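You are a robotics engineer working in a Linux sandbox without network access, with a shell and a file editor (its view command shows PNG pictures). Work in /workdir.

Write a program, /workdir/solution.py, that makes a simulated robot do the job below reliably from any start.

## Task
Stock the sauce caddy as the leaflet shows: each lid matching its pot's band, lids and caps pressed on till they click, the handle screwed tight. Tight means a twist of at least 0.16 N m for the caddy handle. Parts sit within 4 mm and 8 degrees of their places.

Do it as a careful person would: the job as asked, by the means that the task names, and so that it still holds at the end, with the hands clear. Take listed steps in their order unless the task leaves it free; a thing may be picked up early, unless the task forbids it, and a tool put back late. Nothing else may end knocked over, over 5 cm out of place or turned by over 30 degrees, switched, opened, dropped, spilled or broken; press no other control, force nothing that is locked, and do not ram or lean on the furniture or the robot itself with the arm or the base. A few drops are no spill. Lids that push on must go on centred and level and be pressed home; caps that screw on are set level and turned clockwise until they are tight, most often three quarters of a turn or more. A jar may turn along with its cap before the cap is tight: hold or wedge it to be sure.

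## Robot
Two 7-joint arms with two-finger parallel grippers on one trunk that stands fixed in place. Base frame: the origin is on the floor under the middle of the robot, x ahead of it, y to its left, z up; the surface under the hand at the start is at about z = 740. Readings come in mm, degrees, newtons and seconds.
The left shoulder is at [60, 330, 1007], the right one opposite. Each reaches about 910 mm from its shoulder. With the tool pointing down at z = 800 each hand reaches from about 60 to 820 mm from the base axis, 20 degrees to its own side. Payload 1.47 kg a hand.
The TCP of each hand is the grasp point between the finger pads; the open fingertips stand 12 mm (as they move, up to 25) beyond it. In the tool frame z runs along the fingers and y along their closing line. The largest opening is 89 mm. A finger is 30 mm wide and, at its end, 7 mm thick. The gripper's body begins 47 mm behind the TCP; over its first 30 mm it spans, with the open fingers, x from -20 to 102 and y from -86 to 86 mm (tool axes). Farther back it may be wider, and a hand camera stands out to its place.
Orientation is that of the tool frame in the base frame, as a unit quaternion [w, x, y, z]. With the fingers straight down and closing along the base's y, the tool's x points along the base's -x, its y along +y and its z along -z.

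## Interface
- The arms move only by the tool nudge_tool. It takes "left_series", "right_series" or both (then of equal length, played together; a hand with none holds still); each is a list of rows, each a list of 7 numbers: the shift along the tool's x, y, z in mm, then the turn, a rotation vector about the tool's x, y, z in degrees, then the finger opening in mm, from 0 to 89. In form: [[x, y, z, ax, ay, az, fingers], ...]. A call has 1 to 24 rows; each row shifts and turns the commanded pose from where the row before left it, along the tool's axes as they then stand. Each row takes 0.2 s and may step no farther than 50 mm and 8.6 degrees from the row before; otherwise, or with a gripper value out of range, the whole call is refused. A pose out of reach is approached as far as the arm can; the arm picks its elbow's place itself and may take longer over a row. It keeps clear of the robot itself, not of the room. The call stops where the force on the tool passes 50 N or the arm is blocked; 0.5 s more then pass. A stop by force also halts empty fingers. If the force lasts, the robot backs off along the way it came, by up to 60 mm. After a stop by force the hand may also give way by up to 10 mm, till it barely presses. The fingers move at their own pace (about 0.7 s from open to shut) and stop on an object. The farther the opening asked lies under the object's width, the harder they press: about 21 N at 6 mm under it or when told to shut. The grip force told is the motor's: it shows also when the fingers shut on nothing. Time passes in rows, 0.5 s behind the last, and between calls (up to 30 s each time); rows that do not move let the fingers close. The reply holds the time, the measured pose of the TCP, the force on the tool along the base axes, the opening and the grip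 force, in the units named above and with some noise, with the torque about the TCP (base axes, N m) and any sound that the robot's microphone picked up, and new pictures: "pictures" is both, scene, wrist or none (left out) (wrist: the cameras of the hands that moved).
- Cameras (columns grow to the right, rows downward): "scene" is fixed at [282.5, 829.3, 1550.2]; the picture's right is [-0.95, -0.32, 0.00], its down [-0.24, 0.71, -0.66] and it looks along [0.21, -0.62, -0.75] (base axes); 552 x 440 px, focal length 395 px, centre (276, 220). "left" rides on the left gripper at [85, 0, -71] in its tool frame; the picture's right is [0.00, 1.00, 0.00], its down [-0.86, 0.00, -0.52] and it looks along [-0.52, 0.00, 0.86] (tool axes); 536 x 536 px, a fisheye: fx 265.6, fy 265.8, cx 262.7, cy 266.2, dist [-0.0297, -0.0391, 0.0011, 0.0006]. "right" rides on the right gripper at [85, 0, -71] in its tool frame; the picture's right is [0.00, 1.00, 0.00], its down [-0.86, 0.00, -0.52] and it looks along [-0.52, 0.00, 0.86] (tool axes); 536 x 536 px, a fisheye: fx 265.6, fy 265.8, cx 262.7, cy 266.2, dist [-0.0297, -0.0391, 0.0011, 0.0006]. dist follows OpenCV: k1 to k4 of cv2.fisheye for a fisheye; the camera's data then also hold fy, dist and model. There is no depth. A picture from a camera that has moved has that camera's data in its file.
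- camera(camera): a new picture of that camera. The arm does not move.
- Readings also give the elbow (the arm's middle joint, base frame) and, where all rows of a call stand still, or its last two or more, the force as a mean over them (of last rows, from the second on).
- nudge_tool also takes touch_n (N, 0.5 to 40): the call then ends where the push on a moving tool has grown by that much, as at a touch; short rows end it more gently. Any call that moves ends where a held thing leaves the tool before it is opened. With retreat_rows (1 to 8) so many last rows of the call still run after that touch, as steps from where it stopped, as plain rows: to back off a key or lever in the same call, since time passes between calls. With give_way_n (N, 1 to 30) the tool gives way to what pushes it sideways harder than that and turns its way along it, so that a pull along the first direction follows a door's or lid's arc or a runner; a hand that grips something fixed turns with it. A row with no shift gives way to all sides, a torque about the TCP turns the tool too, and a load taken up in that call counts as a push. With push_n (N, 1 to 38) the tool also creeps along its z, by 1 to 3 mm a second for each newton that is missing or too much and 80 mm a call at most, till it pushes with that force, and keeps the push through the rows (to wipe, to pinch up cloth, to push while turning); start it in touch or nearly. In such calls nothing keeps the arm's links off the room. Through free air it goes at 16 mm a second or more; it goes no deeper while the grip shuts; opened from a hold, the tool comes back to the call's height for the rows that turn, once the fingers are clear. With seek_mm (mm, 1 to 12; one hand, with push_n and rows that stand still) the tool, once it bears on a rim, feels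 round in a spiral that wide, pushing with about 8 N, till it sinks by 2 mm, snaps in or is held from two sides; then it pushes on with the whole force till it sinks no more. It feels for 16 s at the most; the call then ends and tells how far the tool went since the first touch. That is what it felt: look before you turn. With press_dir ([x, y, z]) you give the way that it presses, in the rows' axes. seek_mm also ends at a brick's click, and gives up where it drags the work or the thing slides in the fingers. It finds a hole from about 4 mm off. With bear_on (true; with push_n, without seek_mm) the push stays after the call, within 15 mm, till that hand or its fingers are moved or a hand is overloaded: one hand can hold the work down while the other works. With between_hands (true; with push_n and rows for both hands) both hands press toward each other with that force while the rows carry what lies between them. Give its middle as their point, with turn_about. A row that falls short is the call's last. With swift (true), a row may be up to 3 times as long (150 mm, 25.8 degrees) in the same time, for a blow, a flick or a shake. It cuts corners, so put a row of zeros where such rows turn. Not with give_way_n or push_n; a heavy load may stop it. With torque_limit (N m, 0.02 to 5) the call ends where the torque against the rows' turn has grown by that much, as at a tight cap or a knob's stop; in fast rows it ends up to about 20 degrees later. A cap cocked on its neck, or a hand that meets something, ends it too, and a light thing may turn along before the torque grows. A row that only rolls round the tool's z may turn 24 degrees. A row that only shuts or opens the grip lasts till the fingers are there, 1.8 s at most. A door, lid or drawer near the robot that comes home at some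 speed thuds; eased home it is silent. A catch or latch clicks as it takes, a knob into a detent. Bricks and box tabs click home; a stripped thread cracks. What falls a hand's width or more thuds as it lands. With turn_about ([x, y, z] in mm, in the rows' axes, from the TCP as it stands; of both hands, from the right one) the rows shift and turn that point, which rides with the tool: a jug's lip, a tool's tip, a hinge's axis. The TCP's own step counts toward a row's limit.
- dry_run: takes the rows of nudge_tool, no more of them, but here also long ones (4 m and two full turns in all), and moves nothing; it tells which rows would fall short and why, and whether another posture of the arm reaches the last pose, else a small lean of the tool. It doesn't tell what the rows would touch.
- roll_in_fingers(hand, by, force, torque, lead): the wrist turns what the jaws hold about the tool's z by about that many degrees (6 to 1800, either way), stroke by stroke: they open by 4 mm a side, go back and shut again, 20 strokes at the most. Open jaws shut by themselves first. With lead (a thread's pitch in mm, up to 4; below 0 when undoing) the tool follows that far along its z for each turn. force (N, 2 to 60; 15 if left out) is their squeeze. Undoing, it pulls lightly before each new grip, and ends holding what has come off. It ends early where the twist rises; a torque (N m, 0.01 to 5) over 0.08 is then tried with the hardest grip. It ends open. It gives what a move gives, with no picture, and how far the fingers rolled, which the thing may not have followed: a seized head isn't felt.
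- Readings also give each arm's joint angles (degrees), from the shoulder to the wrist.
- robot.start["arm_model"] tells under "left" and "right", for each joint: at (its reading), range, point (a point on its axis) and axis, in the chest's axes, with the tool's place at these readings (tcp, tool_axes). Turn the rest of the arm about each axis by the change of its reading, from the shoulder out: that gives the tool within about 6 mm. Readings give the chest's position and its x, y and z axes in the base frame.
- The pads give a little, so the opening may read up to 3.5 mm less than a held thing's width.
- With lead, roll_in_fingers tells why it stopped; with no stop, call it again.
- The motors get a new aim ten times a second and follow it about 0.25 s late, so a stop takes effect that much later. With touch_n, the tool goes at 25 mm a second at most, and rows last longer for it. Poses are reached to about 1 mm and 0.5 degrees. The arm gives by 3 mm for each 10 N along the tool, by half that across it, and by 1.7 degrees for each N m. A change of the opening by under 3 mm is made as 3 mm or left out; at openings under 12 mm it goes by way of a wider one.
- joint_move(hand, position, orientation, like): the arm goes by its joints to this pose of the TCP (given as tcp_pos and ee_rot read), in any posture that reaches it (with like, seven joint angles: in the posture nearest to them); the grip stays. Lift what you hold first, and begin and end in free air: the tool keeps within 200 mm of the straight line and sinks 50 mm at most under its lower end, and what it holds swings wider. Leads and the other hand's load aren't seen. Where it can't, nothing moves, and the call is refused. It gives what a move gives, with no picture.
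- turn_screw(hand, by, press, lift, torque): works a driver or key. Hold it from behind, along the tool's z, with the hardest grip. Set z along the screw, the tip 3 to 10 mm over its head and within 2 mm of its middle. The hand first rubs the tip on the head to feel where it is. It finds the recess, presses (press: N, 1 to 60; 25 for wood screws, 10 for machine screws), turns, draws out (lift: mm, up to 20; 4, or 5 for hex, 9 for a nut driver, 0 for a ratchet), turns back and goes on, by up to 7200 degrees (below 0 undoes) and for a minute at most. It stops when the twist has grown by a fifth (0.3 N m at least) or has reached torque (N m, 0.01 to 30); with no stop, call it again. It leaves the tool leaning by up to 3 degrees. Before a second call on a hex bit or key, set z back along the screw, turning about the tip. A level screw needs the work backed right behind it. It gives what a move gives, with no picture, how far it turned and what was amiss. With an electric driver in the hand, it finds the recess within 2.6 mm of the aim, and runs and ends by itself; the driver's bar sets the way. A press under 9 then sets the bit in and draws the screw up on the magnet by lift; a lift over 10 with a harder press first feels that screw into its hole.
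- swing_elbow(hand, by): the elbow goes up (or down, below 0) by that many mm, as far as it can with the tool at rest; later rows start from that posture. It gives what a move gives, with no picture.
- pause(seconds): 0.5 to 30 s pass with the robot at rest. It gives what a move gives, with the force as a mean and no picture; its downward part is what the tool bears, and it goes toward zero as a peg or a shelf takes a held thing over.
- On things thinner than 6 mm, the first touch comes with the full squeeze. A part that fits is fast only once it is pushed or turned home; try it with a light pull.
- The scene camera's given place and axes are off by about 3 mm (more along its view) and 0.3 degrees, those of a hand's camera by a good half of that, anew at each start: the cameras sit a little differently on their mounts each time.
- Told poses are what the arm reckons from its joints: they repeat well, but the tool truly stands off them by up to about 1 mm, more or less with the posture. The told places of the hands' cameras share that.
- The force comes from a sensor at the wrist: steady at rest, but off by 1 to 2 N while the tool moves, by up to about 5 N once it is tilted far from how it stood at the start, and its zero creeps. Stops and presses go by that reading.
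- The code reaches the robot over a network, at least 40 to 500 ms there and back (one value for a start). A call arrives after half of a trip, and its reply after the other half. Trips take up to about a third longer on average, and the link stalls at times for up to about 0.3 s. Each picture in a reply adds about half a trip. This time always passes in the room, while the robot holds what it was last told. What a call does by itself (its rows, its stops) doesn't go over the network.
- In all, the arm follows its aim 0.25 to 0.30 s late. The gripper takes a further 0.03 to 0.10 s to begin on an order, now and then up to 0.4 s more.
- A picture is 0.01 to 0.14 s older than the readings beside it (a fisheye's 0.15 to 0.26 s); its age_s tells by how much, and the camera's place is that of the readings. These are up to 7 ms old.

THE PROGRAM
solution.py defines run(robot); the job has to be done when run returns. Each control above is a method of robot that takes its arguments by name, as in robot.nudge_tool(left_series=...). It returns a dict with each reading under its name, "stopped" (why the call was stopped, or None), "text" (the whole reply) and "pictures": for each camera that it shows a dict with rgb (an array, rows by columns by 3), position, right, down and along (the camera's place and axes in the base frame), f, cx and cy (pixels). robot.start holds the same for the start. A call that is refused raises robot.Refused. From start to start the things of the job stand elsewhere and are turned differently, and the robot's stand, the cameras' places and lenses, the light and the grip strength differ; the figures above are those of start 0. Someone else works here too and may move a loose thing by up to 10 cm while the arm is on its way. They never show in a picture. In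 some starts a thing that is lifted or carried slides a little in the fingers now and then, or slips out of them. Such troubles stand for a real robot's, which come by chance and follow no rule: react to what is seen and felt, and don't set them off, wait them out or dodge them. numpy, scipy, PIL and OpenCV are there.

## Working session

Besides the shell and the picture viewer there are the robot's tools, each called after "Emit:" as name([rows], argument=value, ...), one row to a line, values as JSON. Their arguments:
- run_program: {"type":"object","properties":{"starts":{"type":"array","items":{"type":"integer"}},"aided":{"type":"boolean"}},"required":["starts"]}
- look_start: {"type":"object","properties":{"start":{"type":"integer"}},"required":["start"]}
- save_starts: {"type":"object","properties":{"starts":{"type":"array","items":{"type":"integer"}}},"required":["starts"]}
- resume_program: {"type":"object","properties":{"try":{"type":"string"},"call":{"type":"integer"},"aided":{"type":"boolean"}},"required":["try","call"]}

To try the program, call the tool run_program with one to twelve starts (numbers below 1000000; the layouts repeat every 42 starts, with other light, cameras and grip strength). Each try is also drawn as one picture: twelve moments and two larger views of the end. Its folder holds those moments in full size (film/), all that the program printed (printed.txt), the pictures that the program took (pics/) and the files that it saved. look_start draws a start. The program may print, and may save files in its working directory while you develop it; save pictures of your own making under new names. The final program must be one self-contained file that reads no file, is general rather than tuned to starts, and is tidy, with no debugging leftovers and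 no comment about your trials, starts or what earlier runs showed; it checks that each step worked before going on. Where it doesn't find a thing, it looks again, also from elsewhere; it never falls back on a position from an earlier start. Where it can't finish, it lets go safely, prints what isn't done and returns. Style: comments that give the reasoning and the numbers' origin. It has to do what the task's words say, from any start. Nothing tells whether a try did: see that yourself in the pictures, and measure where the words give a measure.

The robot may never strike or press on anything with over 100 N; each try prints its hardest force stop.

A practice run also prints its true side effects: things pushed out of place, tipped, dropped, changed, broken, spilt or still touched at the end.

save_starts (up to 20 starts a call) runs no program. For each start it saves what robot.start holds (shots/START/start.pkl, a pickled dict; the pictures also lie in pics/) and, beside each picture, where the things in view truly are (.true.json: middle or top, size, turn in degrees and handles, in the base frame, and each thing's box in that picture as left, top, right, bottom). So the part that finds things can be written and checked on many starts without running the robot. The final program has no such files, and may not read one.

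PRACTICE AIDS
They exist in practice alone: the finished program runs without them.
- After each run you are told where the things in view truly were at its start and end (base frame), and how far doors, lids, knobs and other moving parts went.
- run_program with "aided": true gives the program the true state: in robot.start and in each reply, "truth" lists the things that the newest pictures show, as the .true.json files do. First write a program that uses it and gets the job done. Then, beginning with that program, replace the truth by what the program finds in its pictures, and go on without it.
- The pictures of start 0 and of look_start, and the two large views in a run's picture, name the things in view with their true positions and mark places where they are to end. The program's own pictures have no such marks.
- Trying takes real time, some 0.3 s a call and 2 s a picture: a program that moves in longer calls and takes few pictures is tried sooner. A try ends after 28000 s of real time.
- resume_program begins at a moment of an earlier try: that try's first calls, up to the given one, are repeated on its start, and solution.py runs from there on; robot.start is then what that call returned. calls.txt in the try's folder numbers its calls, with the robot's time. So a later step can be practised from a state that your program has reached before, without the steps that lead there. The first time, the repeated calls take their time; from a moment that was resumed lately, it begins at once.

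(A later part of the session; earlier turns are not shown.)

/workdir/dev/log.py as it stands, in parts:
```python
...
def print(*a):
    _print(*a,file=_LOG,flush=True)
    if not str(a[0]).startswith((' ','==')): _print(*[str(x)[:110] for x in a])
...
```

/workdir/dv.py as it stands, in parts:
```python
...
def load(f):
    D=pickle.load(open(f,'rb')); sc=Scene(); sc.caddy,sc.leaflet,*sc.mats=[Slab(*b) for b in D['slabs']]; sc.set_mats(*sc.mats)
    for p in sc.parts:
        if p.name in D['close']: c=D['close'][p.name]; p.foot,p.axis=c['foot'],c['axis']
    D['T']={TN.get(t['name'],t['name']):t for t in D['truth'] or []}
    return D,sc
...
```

Emit:
run_program(starts=[924021,924033,924034,924036,924039,924013,924014])

```text
start 924021: the program ran to its end; ended at 1419 s after 726 calls; force stops 0; side effects: none; picture: runs/046_start924021/film.png
truly, at the start (base frame, mm): sauce caddy middle [532.0, 38.0, 760.0], turned -177.0 degrees; carrot pot middle [398.0, 391.0, 773.0], turned 18.0 degrees; celery pot middle [500.0, 560.0, 764.0], turned -3.0 degrees; onion pot middle [435.0, -310.0, 773.0], turned -90.0 degrees; garlic pot middle [598.0, -348.0, 773.0], turned -22.0 degrees; tomato pot middle [581.0, 402.0, 773.0], turned -49.0 degrees; walnut pot middle [435.0, -230.0, 773.0], turned -90.0 degrees; oil cruet middle [753.0, 329.0, 787.0], turned 112.0 degrees; vinegar cruet middle [706.0, -345.0, 797.0], turned -5.0 degrees; small salt shaker middle [584.0, 548.0, 756.0], turned -179.0 degrees; small pepper shaker middle [593.0, -270.0, 783.0], turned -90.0 degrees; orange pot lid middle [497.0, 388.0, 756.0], turned -91.0 degrees; green pot lid middle [422.0, 282.0, 756.0], turned -171.0 degrees; white pot lid middle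 [513.0, -230.0, 756.0], turned -90.0 degrees; yellow pot lid middle [409.0, -140.0, 756.0], turned 107.0 degrees; red pot lid middle [393.0, 521.0, 752.0], turned 178.0 degrees
truly, at the end (base frame, mm): sauce caddy middle [533.0, 38.0, 760.0], turned -177.0 degrees; carrot pot middle [641.0, 114.0, 771.0], turned -13.0 degrees; celery pot middle [567.0, 111.0, 771.0], turned -101.0 degrees; onion pot middle [492.0, 107.0, 771.0], turned -60.0 degrees; garlic pot middle [419.0, 104.0, 771.0], turned 53.0 degrees; tomato pot middle [644.0, 40.0, 771.0], turned -111.0 degrees; walnut pot middle [422.0, 29.0, 771.0], turned -75.0 degrees; oil cruet middle [648.0, -31.0, 795.0], turned 50.0 degrees; vinegar cruet middle [426.0, -42.0, 795.0], turned 26.0 degrees; small salt shaker middle [582.0, -34.0, 781.0], turned -129.0 degrees; small pepper shaker middle [492.0, -39.0, 781.0], turned -60.0 degrees; orange pot lid middle [641.0, 114.0, 792.0], turned -122.0 degrees; green pot lid middle [567.0, 111.0, 792.0], turned 174.0 degrees; white pot lid middle [492.0, 107.0, 792.0], turned 0.0 degrees; yellow pot lid middle [419.0, 104.0, 792.0], turned 137.0 degrees; red pot lid middle [644.0, 40.0, 792.0], turned 43.0 degrees
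tomato pot: it was moved
The caddy is stocked.

start 924033: the program ran to its end; ended at 1717 s after 837 calls; force stops 0; side effects: none; picture: runs/046_start924033/film.png
truly, at the start (base frame, mm): sauce caddy middle [554.0, 81.0, 760.0], turned -88.0 degrees; carrot pot middle [435.0, 390.0, 773.0], turned -90.0 degrees; celery pot middle [587.0, 425.0, 773.0], turned -94.0 degrees; onion pot middle [422.0, -349.0, 773.0], turned 49.0 degrees; garlic pot middle [513.0, -150.0, 773.0], turned -90.0 degrees; tomato pot middle [536.0, 277.0, 773.0], turned 94.0 degrees; walnut pot middle [435.0, -230.0, 773.0], turned -90.0 degrees; oil cruet middle [650.0, 356.0, 797.0], turned -70.0 degrees; vinegar cruet middle [758.0, -242.0, 787.0], turned -103.0 degrees; small salt shaker middle [589.0, 564.0, 756.0], turned 2.0 degrees; small pepper shaker middle [594.0, -121.0, 783.0], turned -36.0 degrees; orange pot lid middle [513.0, 390.0, 756.0], turned -90.0 degrees; green pot lid middle [387.0, 295.0, 754.0], turned -15.0 degrees; white pot lid middle [513.0, -230.0, 756.0], turned -90.0 degrees; yellow pot lid middle [435.0, -150.0, 756.0], turned -90.0 degrees; red pot lid middle [433.0, 523.0, 754.0], turned 91.0 degrees
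truly, at the end (base frame, mm): sauce caddy middle [554.0, 81.0, 760.0], turned -88.0 degrees; carrot pot middle [480.0, 189.0, 771.0], turned 176.0 degrees; celery pot middle [482.0, 115.0, 771.0], turned -129.0 degrees; onion pot middle [484.0, 41.0, 771.0], turned 109.0 degrees; garlic pot middle [488.0, -33.0, 771.0], turned -105.0 degrees; tomato pot middle [553.0, 191.0, 771.0], turned -149.0 degrees; walnut pot middle [561.0, -30.0, 771.0], turned -90.0 degrees; oil cruet middle [625.0, 194.0, 795.0], turned -70.0 degrees; vinegar cruet middle [632.0, -28.0, 795.0], turned -71.0 degrees; small salt shaker middle [628.0, 128.0, 781.0], turned -98.0 degrees; small pepper shaker middle [631.0, 39.0, 781.0], turned -51.0 degrees; orange pot lid middle [480.0, 189.0, 792.0], turned -120.0 degrees; green pot lid middle [482.0, 115.0, 792.0], turned 30.0 degrees; white pot lid middle [484.0, 41.0, 792.0], turned -76.0 degrees; yellow pot lid middle [488.0, -33.0, 792.0], turned -75.0 degrees; red pot lid middle [553.0, 191.0, 792.0], turned -15.0 degrees
carrot pot: stopped in row 4 (left hand): the held thing left the tool; the commanded pose is now the measured one
tomato pot: stopped in row 4 (left hand): the held thing left the tool; the commanded pose is now the measured one
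tomato pot: stopped in row 5 (left hand): the held thing left the tool; the commanded pose is now the measured one
salt shaker: stopped (left hand): the held thing left the tool; the commanded pose is now the measured one
handle: stopped (left hand): the held thing left the tool; the commanded pose is now the measured one
handle: it did not get tight
The caddy is stocked.

start 924034: the program ran to its end; ended at 2152 s after 946 calls; force stops 0; side effects: none; picture: runs/046_start924034/film.png
truly, at the start (base frame, mm): sauce caddy middle [428.0, 27.0, 760.0], turned -95.0 degrees; carrot pot middle [285.0, 340.0, 773.0], turned -90.0 degrees; celery pot middle [396.0, 458.0, 773.0], turned -13.0 degrees; onion pot middle [271.0, -374.0, 773.0], turned 127.0 degrees; garlic pot middle [355.0, -211.0, 773.0], turned -85.0 degrees; tomato pot middle [348.0, 252.0, 773.0], turned 120.0 degrees; walnut pot middle [248.0, -281.0, 773.0], turned -99.0 degrees; oil cruet middle [604.0, 447.0, 787.0], turned -149.0 degrees; vinegar cruet middle [536.0, -221.0, 797.0], turned 16.0 degrees; small salt shaker middle [443.0, 380.0, 783.0], turned -90.0 degrees; small pepper shaker middle [441.0, -255.0, 783.0], turned -170.0 degrees; orange pot lid middle [363.0, 340.0, 756.0], turned -90.0 degrees; green pot lid middle [243.0, 239.0, 755.0], turned -154.0 degrees; white pot lid middle [362.0, -291.0, 756.0], turned -85.0 degrees; yellow pot lid middle [239.0, -183.0, 753.0], turned 62.0 degrees; red pot lid middle [265.0, 466.0, 754.0], turned -103.0 degrees
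truly, at the end (base frame, mm): sauce caddy middle [429.0, 27.0, 760.0], turned -95.0 degrees; carrot pot middle [368.0, 143.0, 771.0], turned -120.0 degrees; celery pot middle [362.0, 69.0, 771.0], turned -88.0 degrees; onion pot middle [355.0, -4.0, 771.0], turned -157.0 degrees; garlic pot middle [349.0, -78.0, 771.0], turned -70.0 degrees; tomato pot middle [442.0, 136.0, 771.0], turned 121.0 degrees; walnut pot middle [423.0, -85.0, 771.0], turned -159.0 degrees; oil cruet middle [514.0, 131.0, 795.0], turned -164.0 degrees; vinegar cruet middle [495.0, -90.0, 795.0], turned 18.0 degrees; small salt shaker middle [508.0, 65.0, 781.0], turned -114.0 degrees; small pepper shaker middle [500.0, -24.0, 781.0], turned -140.0 degrees; orange pot lid middle [368.0, 143.0, 792.0], turned -135.0 degrees; green pot lid middle [362.0, 69.0, 792.0], turned -110.0 degrees; white pot lid middle [355.0, -4.0, 792.0], turned -70.0 degrees; yellow pot lid middle [349.0, -78.0, 792.0], turned 93.0 degrees; red pot lid middle [442.0, 136.0, 792.0], turned 122.0 degrees
vinegar cap: stopped (right hand): the held thing left the tool; the commanded pose is now the measured one
vinegar cap: stopped (right hand): the held thing left the tool; the commanded pose is now the measured one
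The caddy is stocked.

start 924036: the program ran to its end; ended at 1401 s after 706 calls; force stops 0; side effects: none; picture: runs/046_start924036/film.png
truly, at the start (base frame, mm): sauce caddy middle [450.0, 80.0, 760.0], turned -164.0 degrees; carrot pot middle [342.0, 379.0, 773.0], turned -91.0 degrees; celery pot middle [421.0, 458.0, 773.0], turned -91.0 degrees; onion pot middle [302.0, -378.0, 771.0], turned -165.0 degrees; garlic pot middle [413.0, -150.0, 773.0], turned -90.0 degrees; tomato pot middle [500.0, 393.0, 773.0], turned 101.0 degrees; walnut pot middle [335.0, -230.0, 773.0], turned -90.0 degrees; oil cruet middle [608.0, 415.0, 797.0], turned 118.0 degrees; vinegar cruet middle [548.0, -123.0, 797.0], turned 35.0 degrees; small salt shaker middle [494.0, 480.0, 783.0], turned -97.0 degrees; small pepper shaker middle [501.0, -403.0, 756.0], turned 0.0 degrees; orange pot lid middle [420.0, 378.0, 756.0], turned -91.0 degrees; green pot lid middle [368.0, 281.0, 756.0], turned -4.0 degrees; white pot lid middle [413.0, -230.0, 756.0], turned -90.0 degrees; yellow pot lid middle [313.0, -150.0, 756.0], turned 80.0 degrees; red pot lid middle [313.0, 456.0, 756.0], turned 18.0 degrees
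truly, at the end (base frame, mm): sauce caddy middle [451.0, 80.0, 760.0], turned -164.0 degrees; carrot pot middle [539.0, 179.0, 771.0], turned -106.0 degrees; celery pot middle [467.0, 158.0, 771.0], turned -120.0 degrees; onion pot middle [395.0, 139.0, 771.0], turned -18.0 degrees; garlic pot middle [325.0, 117.0, 771.0], turned -75.0 degrees; tomato pot middle [559.0, 108.0, 771.0], turned -155.0 degrees; walnut pot middle [345.0, 47.0, 771.0], turned -30.0 degrees; oil cruet middle [579.0, 38.0, 795.0], turned 87.0 degrees; vinegar cruet middle [365.0, -24.0, 795.0], turned 50.0 degrees; small salt shaker middle [514.0, 20.0, 781.0], turned -126.0 degrees; small pepper shaker middle [428.0, -5.0, 781.0], turned -96.0 degrees; orange pot lid middle [539.0, 179.0, 792.0], turned -106.0 degrees; green pot lid middle [467.0, 158.0, 792.0], turned -4.0 degrees; white pot lid middle [395.0, 139.0, 792.0], turned -60.0 degrees; yellow pot lid middle [325.0, 117.0, 792.0], turned 110.0 degrees; red pot lid middle [559.0, 108.0, 792.0], turned -27.0 degrees
tomato pot: it was moved
The caddy is stocked.

start 924039: the program ran to its end; ended at 1817 s after 782 calls; force stops 0; side effects: none; picture: runs/046_start924039/film.png
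truly, at the start (base frame, mm): sauce caddy middle [646.0, 42.0, 760.0], turned -92.0 degrees; carrot pot middle [495.0, 357.0, 773.0], turned -94.0 degrees; celery pot middle [588.0, 454.0, 773.0], turned -45.0 degrees; onion pot middle [448.0, -392.0, 773.0], turned 70.0 degrees; garlic pot middle [542.0, -207.0, 773.0], turned -178.0 degrees; tomato pot middle [567.0, 272.0, 773.0], turned -94.0 degrees; walnut pot middle [560.0, -364.0, 773.0], turned 68.0 degrees; oil cruet middle [680.0, 455.0, 797.0], turned 125.0 degrees; vinegar cruet middle [701.0, -195.0, 797.0], turned 130.0 degrees; small salt shaker middle [628.0, 274.0, 783.0], turned -3.0 degrees; small pepper shaker middle [624.0, -128.0, 770.0], turned 179.0 degrees; orange pot lid middle [573.0, 351.0, 756.0], turned -94.0 degrees; green pot lid middle [489.0, 277.0, 756.0], turned -94.0 degrees; white pot lid middle [563.0, -280.0, 756.0], turned -90.0 degrees; yellow pot lid middle [459.0, -184.0, 756.0], turned 158.0 degrees; red pot lid middle [500.0, 437.0, 756.0], turned -94.0 degrees
truly, at the end (base frame, mm): sauce caddy middle [647.0, 42.0, 760.0], turned -92.0 degrees; carrot pot middle [580.0, 155.0, 771.0], turned -94.0 degrees; celery pot middle [578.0, 82.0, 771.0], turned -121.0 degrees; onion pot middle [575.0, 8.0, 771.0], turned 115.0 degrees; garlic pot middle [573.0, -67.0, 771.0], turned -88.0 degrees; tomato pot middle [654.0, 153.0, 771.0], turned -94.0 degrees; walnut pot middle [646.0, -69.0, 771.0], turned 128.0 degrees; oil cruet middle [726.0, 150.0, 795.0], turned 110.0 degrees; vinegar cruet middle [718.0, -71.0, 795.0], turned 129.0 degrees; small salt shaker middle [723.0, 84.0, 781.0], turned -3.0 degrees; small pepper shaker middle [719.0, -6.0, 781.0],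 turned 118.0 degrees; orange pot lid middle [580.0, 155.0, 792.0], turned -109.0 degrees; green pot lid middle [578.0, 82.0, 792.0], turned -92.0 degrees; white pot lid middle [575.0, 8.0, 792.0], turned -75.0 degrees; yellow pot lid middle [573.0, -67.0, 792.0], turned -171.0 degrees; red pot lid middle [654.0, 153.0, 792.0], turned -109.0 degrees
celery lid: it was moved
The caddy is stocked.

start 924013: the program ran to its end; ended at 1660 s after 756 calls; force stops 0; side effects: none; picture: runs/046_start924013/film.png
truly, at the start (base frame, mm): sauce caddy middle [421.0, 82.0, 760.0], turned -86.0 degrees; carrot pot middle [240.0, 429.0, 773.0], turned -64.0 degrees; celery pot middle [339.0, 485.0, 773.0], turned -61.0 degrees; onion pot middle [268.0, -344.0, 773.0], turned 83.0 degrees; garlic pot middle [427.0, -334.0, 773.0], turned 126.0 degrees; tomato pot middle [257.0, 506.0, 773.0], turned -4.0 degrees; walnut pot middle [265.0, -233.0, 773.0], turned -89.0 degrees; oil cruet middle [497.0, 292.0, 797.0], turned -10.0 degrees; vinegar cruet middle [614.0, -341.0, 787.0], turned 111.0 degrees; small salt shaker middle [360.0, 322.0, 783.0], turned -80.0 degrees; small pepper shaker middle [339.0, -118.0, 783.0], turned 152.0 degrees; orange pot lid middle [353.0, 389.0, 756.0], turned -87.0 degrees; green pot lid middle [253.0, 306.0, 756.0], turned 95.0 degrees; white pot lid middle [337.0, -200.0, 756.0], turned -166.0 degrees; yellow pot lid middle [257.0, -123.0, 756.0], turned 95.0 degrees; red pot lid middle [437.0, 509.0, 756.0], turned -77.0 degrees
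truly, at the end (base frame, mm): sauce caddy middle [422.0, 82.0, 760.0], turned -86.0 degrees; carrot pot middle [344.0, 188.0, 771.0], turned -154.0 degrees; celery pot middle [349.0, 115.0, 771.0], turned -135.0 degrees; onion pot middle [353.0, 41.0, 771.0], turned 173.0 degrees; garlic pot middle [358.0, -33.0, 771.0], turned -173.0 degrees; tomato pot middle [418.0, 192.0, 771.0], turned -65.0 degrees; walnut pot middle [432.0, -28.0, 771.0], turned -78.0 degrees; oil cruet middle [490.0, 197.0, 795.0], turned -55.0 degrees; vinegar cruet middle [504.0, -23.0, 795.0], turned 126.0 degrees; small salt shaker middle [494.0, 132.0, 781.0], turned -128.0 degrees; small pepper shaker middle [499.0, 42.0, 781.0], turned 30.0 degrees; orange pot lid middle [344.0, 188.0, 792.0], turned -177.0 degrees; green pot lid middle [349.0, 115.0, 792.0], turned 18.0 degrees; white pot lid middle [353.0, 41.0, 792.0], turned -167.0 degrees; yellow pot lid middle [358.0, -33.0, 792.0], turned 80.0 degrees; red pot lid middle [418.0, 192.0, 792.0], turned -107.0 degrees
pepper shaker: stopped (right hand): the held thing left the tool; the commanded pose is now the measured one
handle: stopped in row 4 (right hand): the held thing left the tool; the commanded pose is now the measured one
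The caddy is stocked.

start 924014: the program ran to its end; ended at 2017 s after 920 calls; force stops 0; side effects: none; picture: runs/046_start924014/film.png
truly, at the start (base frame, mm): sauce caddy middle [528.0, 30.0, 760.0], turned -90.0 degrees; carrot pot middle [385.0, 340.0, 773.0], turned -90.0 degrees; celery pot middle [463.0, 458.0, 773.0], turned 114.0 degrees; onion pot middle [383.0, -355.0, 773.0], turned -91.0 degrees; garlic pot middle [465.0, -197.0, 773.0], turned -91.0 degrees; tomato pot middle [463.0, 260.0, 773.0], turned -90.0 degrees; walnut pot middle [327.0, -289.0, 769.0], turned 5.0 degrees; oil cruet middle [689.0, 332.0, 787.0], turned 124.0 degrees; vinegar cruet middle [743.0, -343.0, 760.0], turned 91.0 degrees; small salt shaker middle [534.0, 347.0, 783.0], turned -103.0 degrees; small pepper shaker middle [526.0, -237.0, 783.0], turned -97.0 degrees; orange pot lid middle [463.0, 340.0, 756.0], turned -90.0 degrees; green pot lid middle [357.0, 206.0, 752.0], turned 127.0 degrees; white pot lid middle [463.0, -277.0, 756.0], turned -91.0 degrees; yellow pot lid middle [350.0, -168.0, 754.0], turned -59.0 degrees; red pot lid middle [372.0, 469.0, 755.0], turned -174.0 degrees
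truly, at the end (base frame, mm): sauce caddy middle [529.0, 30.0, 760.0], turned -90.0 degrees; carrot pot middle [458.0, 141.0, 771.0], turned -105.0 degrees; celery pot middle [458.0, 67.0, 771.0], turned 39.0 degrees; onion pot middle [458.0, -7.0, 771.0], turned -61.0 degrees; garlic pot middle [458.0, -81.0, 771.0], turned -77.0 degrees; tomato pot middle [532.0, 141.0, 771.0], turned -75.0 degrees; walnut pot middle [533.0, -81.0, 771.0], turned 34.0 degrees; oil cruet middle [604.0, 141.0, 795.0], turned 78.0 degrees; vinegar cruet middle [604.0, -80.0, 795.0], turned 174.0 degrees; small salt shaker middle [604.0, 75.0, 781.0], turned -118.0 degrees; small pepper shaker middle [604.0, -14.0, 781.0], turned -82.0 degrees; orange pot lid middle [458.0, 141.0, 792.0], turned -105.0 degrees; green pot lid middle [458.0, 67.0, 792.0], turned 170.0 degrees; white pot lid middle [458.0, -7.0, 792.0], turned -32.0 degrees; yellow pot lid middle [458.0, -81.0, 792.0], turned -164.0 degrees; red pot lid middle [532.0, 141.0, 792.0], turned 80.0 degrees
walnut lid: it was moved
The caddy is stocked.
```

```bash
cd /workdir && cp solution.py final_candidate.py && rm -rf src_046 && cp -r src src_046 && md5sum solution.py; cat ends.py; cat ok.sh; python3 ends.py 046; ./ok.sh 046
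```

```text
7f5d9de70fba6135e4b275f74e0554b2  solution.py
# montage of the last wrist picture and last film frame of each try
import cv2,glob,sys,os,numpy as np
T=[]
for d in sorted(glob.glob(f'runs/{sys.argv[1]}*/')):
    F=sorted(glob.glob(d+'pics/*t.png'),key=lambda f:int(os.path.basename(f).split('_')[0]))
    a=cv2.resize(cv2.imread(F[-1])[:400,48:488],(330,300))
    f=cv2.imread(sorted(glob.glob(d+'film/[0-9]*.png'))[-1]); h,w=f.shape[:2]
    b=cv2.resize(f[int(.1*h):int(.7*h),int(.25*w):int(.78*w)],(330,300),interpolation=cv2.INTER_CUBIC)
    im=(255*(np.vstack([a,b])/255)**.7).astype(np.uint8); cv2.putText(im,d.split('start')[1][:-1],(4,20),0,.7,(255,255,255),2); T.append(im)
T+=[T[0]*0]*(-len(T)%4)
cv2.imwrite('v/ends.png',np.vstack([np.hstack(T[i:i+4]) for i in range(0,len(T),4)]))
for r in runs/$1*; do echo -n "${r#*start}: $(grep -c "heard.*snap" $r/log.txt)/$(grep -c "torque asked" $r/log.txt)  "; done; echo; date
924013: /  924014: /  924021: /  924033: /  924034: /  924036: /  924039: /  
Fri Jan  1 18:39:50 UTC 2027grep: runs/046_start924013/log.txt: No such file or directory
grep: runs/046_start924013/log.txt: No such file or directory
grep: runs/046_start924014/log.txt: No such file or directory
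grep: runs/046_start924014/log.txt: No such file or directory
grep: runs/046_start924021/log.txt: No such file or directory
grep: runs/046_start924021/log.txt: No such file or directory
grep: runs/046_start924033/log.txt: No such file or directory
grep: runs/046_start924033/log.txt: No such file or directory
grep: runs/046_start924034/log.txt: No such file or directory
grep: runs/046_start924034/log.txt: No such file or directory
grep: runs/046_start924036/log.txt: No such file or directory
grep: runs/046_start924036/log.txt: No such file or directory
grep: runs/046_start924039/log.txt: No such file or directory
grep: runs/046_start924039/log.txt: No such file or directory
```

View /workdir/v/ends.png

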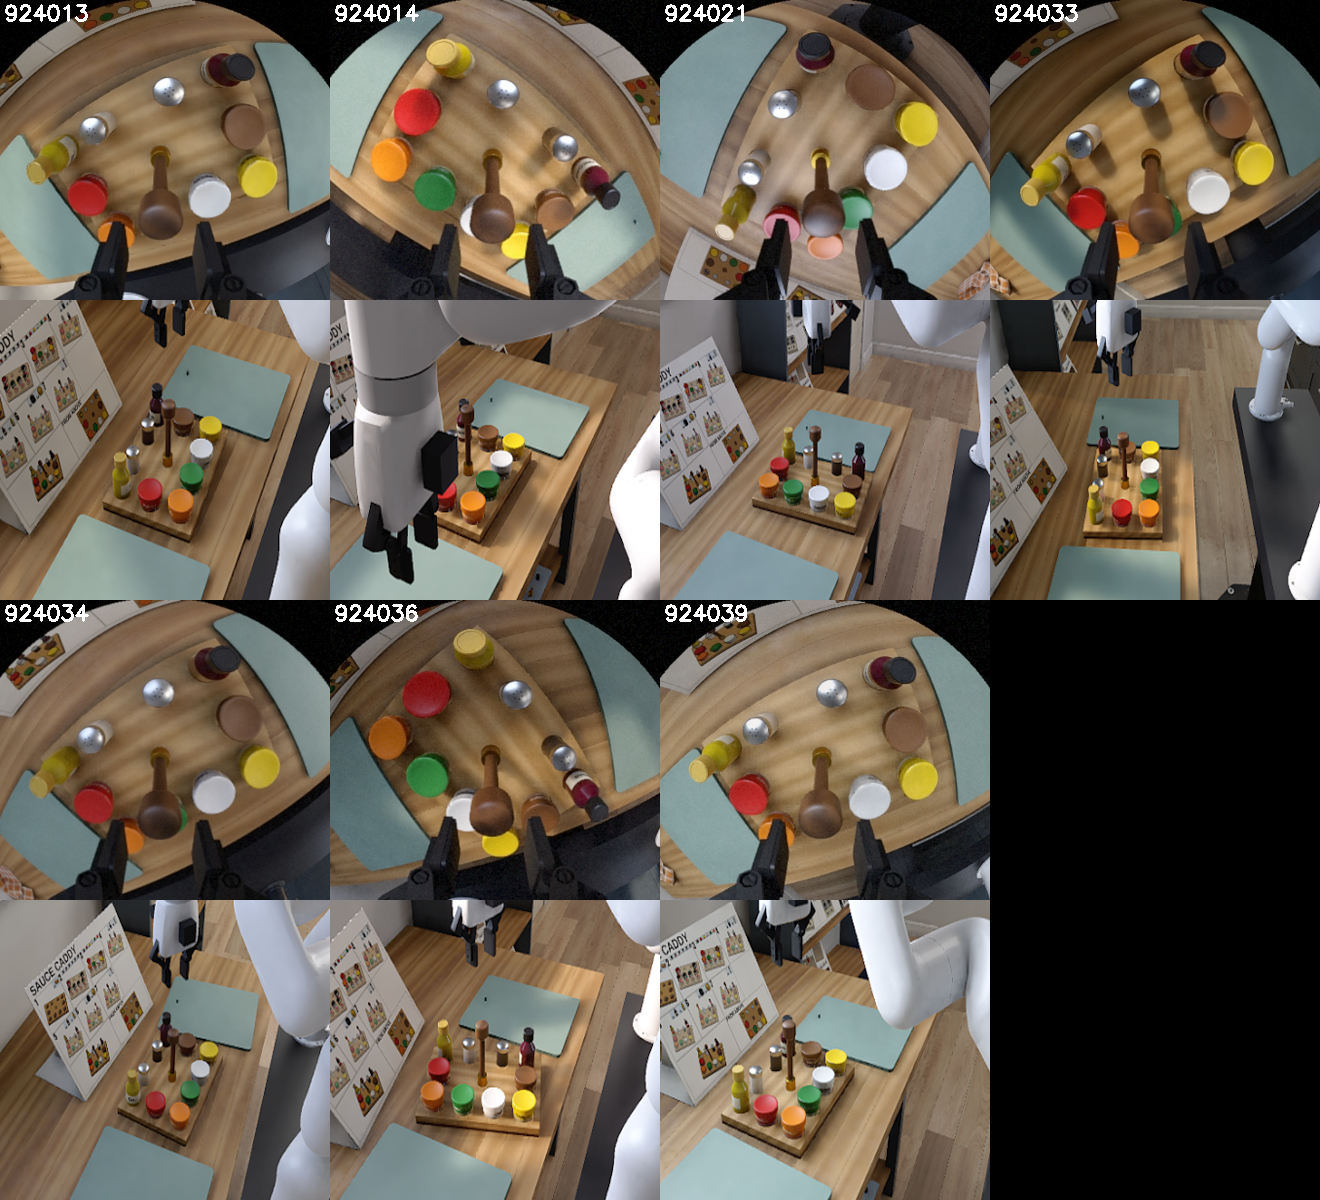

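```bash
cd /workdir && tail -45 runs/046_start924033/calls.txt | cut -c1-230; echo; grep -n "roll_in" runs/046_start9240*/calls.txt | cut -c1-260
```

```text
793 1541.9 s nudge_tool
794 1545.2 s joint_move
795 1546.4 s nudge_tool
796 1549.7 s joint_move
797 1550.9 s nudge_tool
798 1555.3 s joint_move
799 1557.2 s nudge_tool
800 1559.9 s nudge_tool
801 1562.0 s nudge_tool
802 1563.5 s nudge_tool
803 1565.9 s joint_move
804 1567.1 s nudge_tool
805 1568.6 s nudge_tool
806 1569.7 s nudge_tool
807 1571.0 s nudge_tool
808 1573.8 s nudge_tool
809 1575.7 s nudge_tool
810 1647.8 s roll_in_fingers
811 1649.1 s nudge_tool
812 1650.5 s nudge_tool
813 1651.6 s nudge_tool
814 1652.8 s nudge_tool
815 1653.8 s nudge_tool
816 1654.9 s nudge_tool
817 1658.7 s joint_move
818 1662.1 s joint_move
819 1663.2 s nudge_tool
820 1669.9 s joint_move
821 1671.0 s nudge_tool
822 1677.5 s joint_move
823 1678.7 s nudge_tool
824 1682.1 s joint_move
825 1683.2 s nudge_tool
826 1686.6 s joint_move
827 1687.7 s nudge_tool
828 1693.0 s joint_move
829 1694.5 s nudge_tool
830 1697.0 s nudge_tool
831 1698.9 s nudge_tool
832 1710.8 s roll_in_fingers
833 1712.0 s nudge_tool
834 1713.3 s nudge_tool
835 1714.4 s nudge_tool
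836 1716.2 s nudge_tool
837 1717.2 s nudge_tool

runs/046_start924013/calls.txt:750:750 1631.4 s roll_in_fingers
runs/046_start924013/calls.txt:751:751 1652.6 s roll_in_fingers
runs/046_start924014/calls.txt:914:914 1988.2 s roll_in_fingers
runs/046_start924014/calls.txt:915:915 2009.2 s roll_in_fingers
runs/046_start924021/calls.txt:721:721 1412.8 s roll_in_fingers
runs/046_start924033/calls.txt:810:810 1647.8 s roll_in_fingers
runs/046_start924033/calls.txt:832:832 1710.8 s roll_in_fingers
runs/046_start924034/calls.txt:940:940 2123.2 s roll_in_fingers
runs/046_start924034/calls.txt:941:941 2144.4 s roll_in_fingers
runs/046_start924036/calls.txt:700:700 1373.8 s roll_in_fingers
runs/046_start924036/calls.txt:701:701 1394.7 s roll_in_fingers
runs/046_start924039/calls.txt:776:776 1786.8 s roll_in_fingers
runs/046_start924039/calls.txt:777:777 1808.4 s roll_in_fingers
```

```bash
cd /workdir && ls runs/046_start924033/pics/*.png | xargs -n1 basename | sort -n | tail -12 | tr '\n' ' '; python3 - <<'E'
import glob,os,cv2,numpy as np,json
F=sorted(glob.glob('runs/046_start924033/pics/*t.png'),key=lambda f:int(os.path.basename(f).split('_')[0]))[-10:]
ims=[]
for f in F:
    im=(255*(cv2.resize(cv2.imread(f)[100:440,100:440],(270,270))/255)**.7).astype(np.uint8); cv2.putText(im,os.path.basename(f),(4,20),0,.6,(255,255,255),2); ims.append(im)
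    print(os.path.basename(f),json.load(open(f[:-3]+'json'))['position'])
cv2.imwrite('v/a.png',np.vstack([np.hstack(ims[:5]),np.hstack(ims[5:])]))
E
cat src/50_arm.py | sed -n '/^class Arm/,$p' | head -130
```

```text
858_right.png 860_right.png 865_right.png 867_right.png 875_right.png 881_left.png 883_left.png 885_left.png 887_left.png 889_left.png 891_left.png 897_left.png 865_right.png [617.0, 141.7, 1066.3]
867_right.png [616.8, 142.1, 999.2]
875_right.png [578.9, -2.1, 1016.6]
881_left.png [481.3, 32.8, 996.2]
883_left.png [549.9, 170.1, 996.1]
885_left.png [450.1, 7.4, 1019.3]
887_left.png [673.5, 19.6, 1020.3]
889_left.png [550.8, 206.9, 1020.1]
891_left.png [631.4, 39.0, 1012.4]
897_left.png [628.3, 32.6, 1012.5]
class Arm:
    """One arm: its moves, its readings and its camera."""

    def __init__(self, robot, name, scene):
        self.robot, self.name, self.scene = robot, name, scene
        start = robot.start
        self.chain = Chain(start["arm_model"][name], np.array(start["chest position"]), np.array(start["chest axes"]))
        self.side = np.sign(self.chain.shoulder[1])
        self.mount = np.zeros(6)
        self.opening = OPEN
        self.load = np.zeros((0, 3))  # points on what the hand holds, in the tool frame
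        self.heard = ""
        self.goals = []  # the last two poses that it travelled to
        self.shunned = []  # poses that have led to trouble with the present part
        self.note(start)

    def note(self, reply):
        """Takes this arm's readings from a reply, and returns why the call stopped, if it did."""
        self.reply = reply
        self.pos, quat, self.joints, self.force, self.torque, self.width = (
            np.array(reply[f"{self.name}_{key}"], float)
            for key in ("tcp_pos", "ee_rot", "joint angles", "contact_force", "ft_torque", "width"))
        self.rot = Rotation.from_quat(np.roll(quat, -1)).as_matrix()
        self.heard += str(reply.get("heard") or "")
        return reply["stopped"]

    def call(self, control, **arguments):
        """Runs one of the robot's controls. Returns why it stopped or was refused, if it did or was."""
        try:
            return self.note(control(**arguments))
        except self.robot.Refused as refusal:
            return f"refused: {refusal}"

    def play(self, rows, **options):
        series = [[*map(float, row), float(self.opening)] for row in rows]
        return self.call(self.robot.nudge_tool, **{self.name + "_series": series}, **options)

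    def rows(self, shift, twist=(0, 0, 0), step=30):
        """Equal rows for a straight shift (base axes) with a turn (rotation vector, tool axes)."""
        count = int(np.clip(np.ceil(max(norm(shift) / step, norm(twist) / 8)), 1, 24))
        turns = self.rot @ turn(unit(twist), norm(twist) * np.arange(count) / count)
        return [np.append(shift @ rot, twist) / count for rot in turns]

    def shift(self, shift, step=30, **options):
        return self.play(self.rows(shift, step=step), **options)

    def line(self, pos, rot, slack=5, **options):
        """Goes straight to a pose through free air."""
        stopped = self.play(self.rows(pos - self.pos, turn_vector(self.rot.T @ rot)), **options)
        if stopped or norm(self.pos - pos) > slack:
            raise Trouble(stopped or "the hand fell short of a pose")

    def set_fingers(self, opening):
        self.opening = opening
        self.play([np.zeros(6)] * 2)

    def view(self):
        return View(self.reply["pictures"][self.name], self.pos, self.width, self.mount)

    def look(self):
        """Two rows of rest first, since the picture is up to 0.26 s older than the pose."""
        if stopped := self.play([np.zeros(6)] * 2, pictures="wrist"):
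            raise Trouble(stopped)
        return self.view()

    def points(self):
        return np.concatenate([hand_points(self.opening), self.load])

    def above(self, pos, rot):
        """Where the hand joins the cruising height from a pose: straight above it, or drawn toward
        the shoulder where the reach ends."""
        points = self.points()
        top = pos + UP * max(0, CRUISE - placed(points, pos, rot)[:, 2].min())
        options = top + np.outer([0, 10, 20, 35, 60, 100], unit((self.chain.shoulder - pos) * [1, 1, 0]))
        good = np.isfinite(self.chain.solve(options, np.tile(rot, (len(options), 1, 1)))[1])
        return options[np.argmax(good)]

    def rise(self):
        top = self.above(self.pos, self.rot)
        if top[2] > self.pos[2] + 3:
            self.line(top, self.rot, slack=16)  # a hand that was pressing springs back by up to 15 mm
        if abs(self.joints[2]) > 60:  # rows have let the elbow sink sideways, from where joint moves swing wide
            self.line(np.append(self.pos[:2], max(self.pos[2], HIGH)), self.rot, touch_n=15)
            self.call(self.robot.swing_elbow, hand=self.name, by=400)

    def travel(self, pos, rot):
        """Up to the cruising height, across by the joints, and down to a pose."""
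        self.goals = self.goals[-1:] + [(pos, rot)]
        self.rise()
        top = self.above(pos, rot)
        self.cross(top, rot)
        if norm(top - pos) > 1:
            self.line(pos, rot)

    def cross(self, pos, rot, splits=3):
        """A joint move, which keeps the elbow up and the wrist off its stops. Its arc is checked
        first, and split at a higher or nearer point where it would come close to something."""
        joints = self.chain.solve(pos, rot)[0][0]
        path, turns = self.chain.forward(np.linspace(self.joints, joints, 21))[:2]
        points = placed(self.points(), path, turns)
        room = points[..., 2].min(1) - CRUISE + 20
        if self.scene.leaflet:
            room = np.minimum(room, self.scene.clearance(points)[1])
        if splits and room.min() < min(14, room[0] - 3, room[-1] - 3):
            worst = np.clip(room.argmin(), 5, 15)
            inward = (self.chain.shoulder - path[worst]) * [1, 1, 0]
            via = path[worst] + (UP + unit(inward) * (norm(inward) > 400)) * (25 - room[worst])
            self.cross(via, turns[worst], splits - 1)
            self.cross(pos, rot, splits - 1)
            return
        if self.scene.leaflet and np.min(self.scene.clearance(points[3:], *self.scene.loose())) < 0:
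            raise Trouble("there is no clear way")
        stopped = self.call(self.robot.joint_move, hand=self.name, position=pos.tolist(), like=joints.tolist(),
                            orientation=np.roll(Rotation.from_matrix(rot).as_quat(), 1).tolist())
        if stopped and stopped.startswith("refused"):  # plain rows can follow the same arc, feeling their way
            for pose in zip(path[4::4], turns[4::4]):
                self.line(*pose, touch_n=15)
        elif stopped:
            raise Trouble(stopped)

    def park(self):
        """Out to its own side, clear of the other arm."""
        pos = np.array([330, 520 * self.side, HIGH])
        if norm(self.pos - pos) > 20:
            self.travel(pos, turn(UP, 180) @ DOWN)

    def viewpoint(self, target, distance, side):
        """A tool pose that shows a point from about this distance and direction, if there is one."""
        yaw, lean, slant, extra = (a.ravel() for a in np.meshgrid(
            np.arange(-180, 180, 20), (0, 15, 30, -15), (36, 20, 5), (0, 40, 90)))
```

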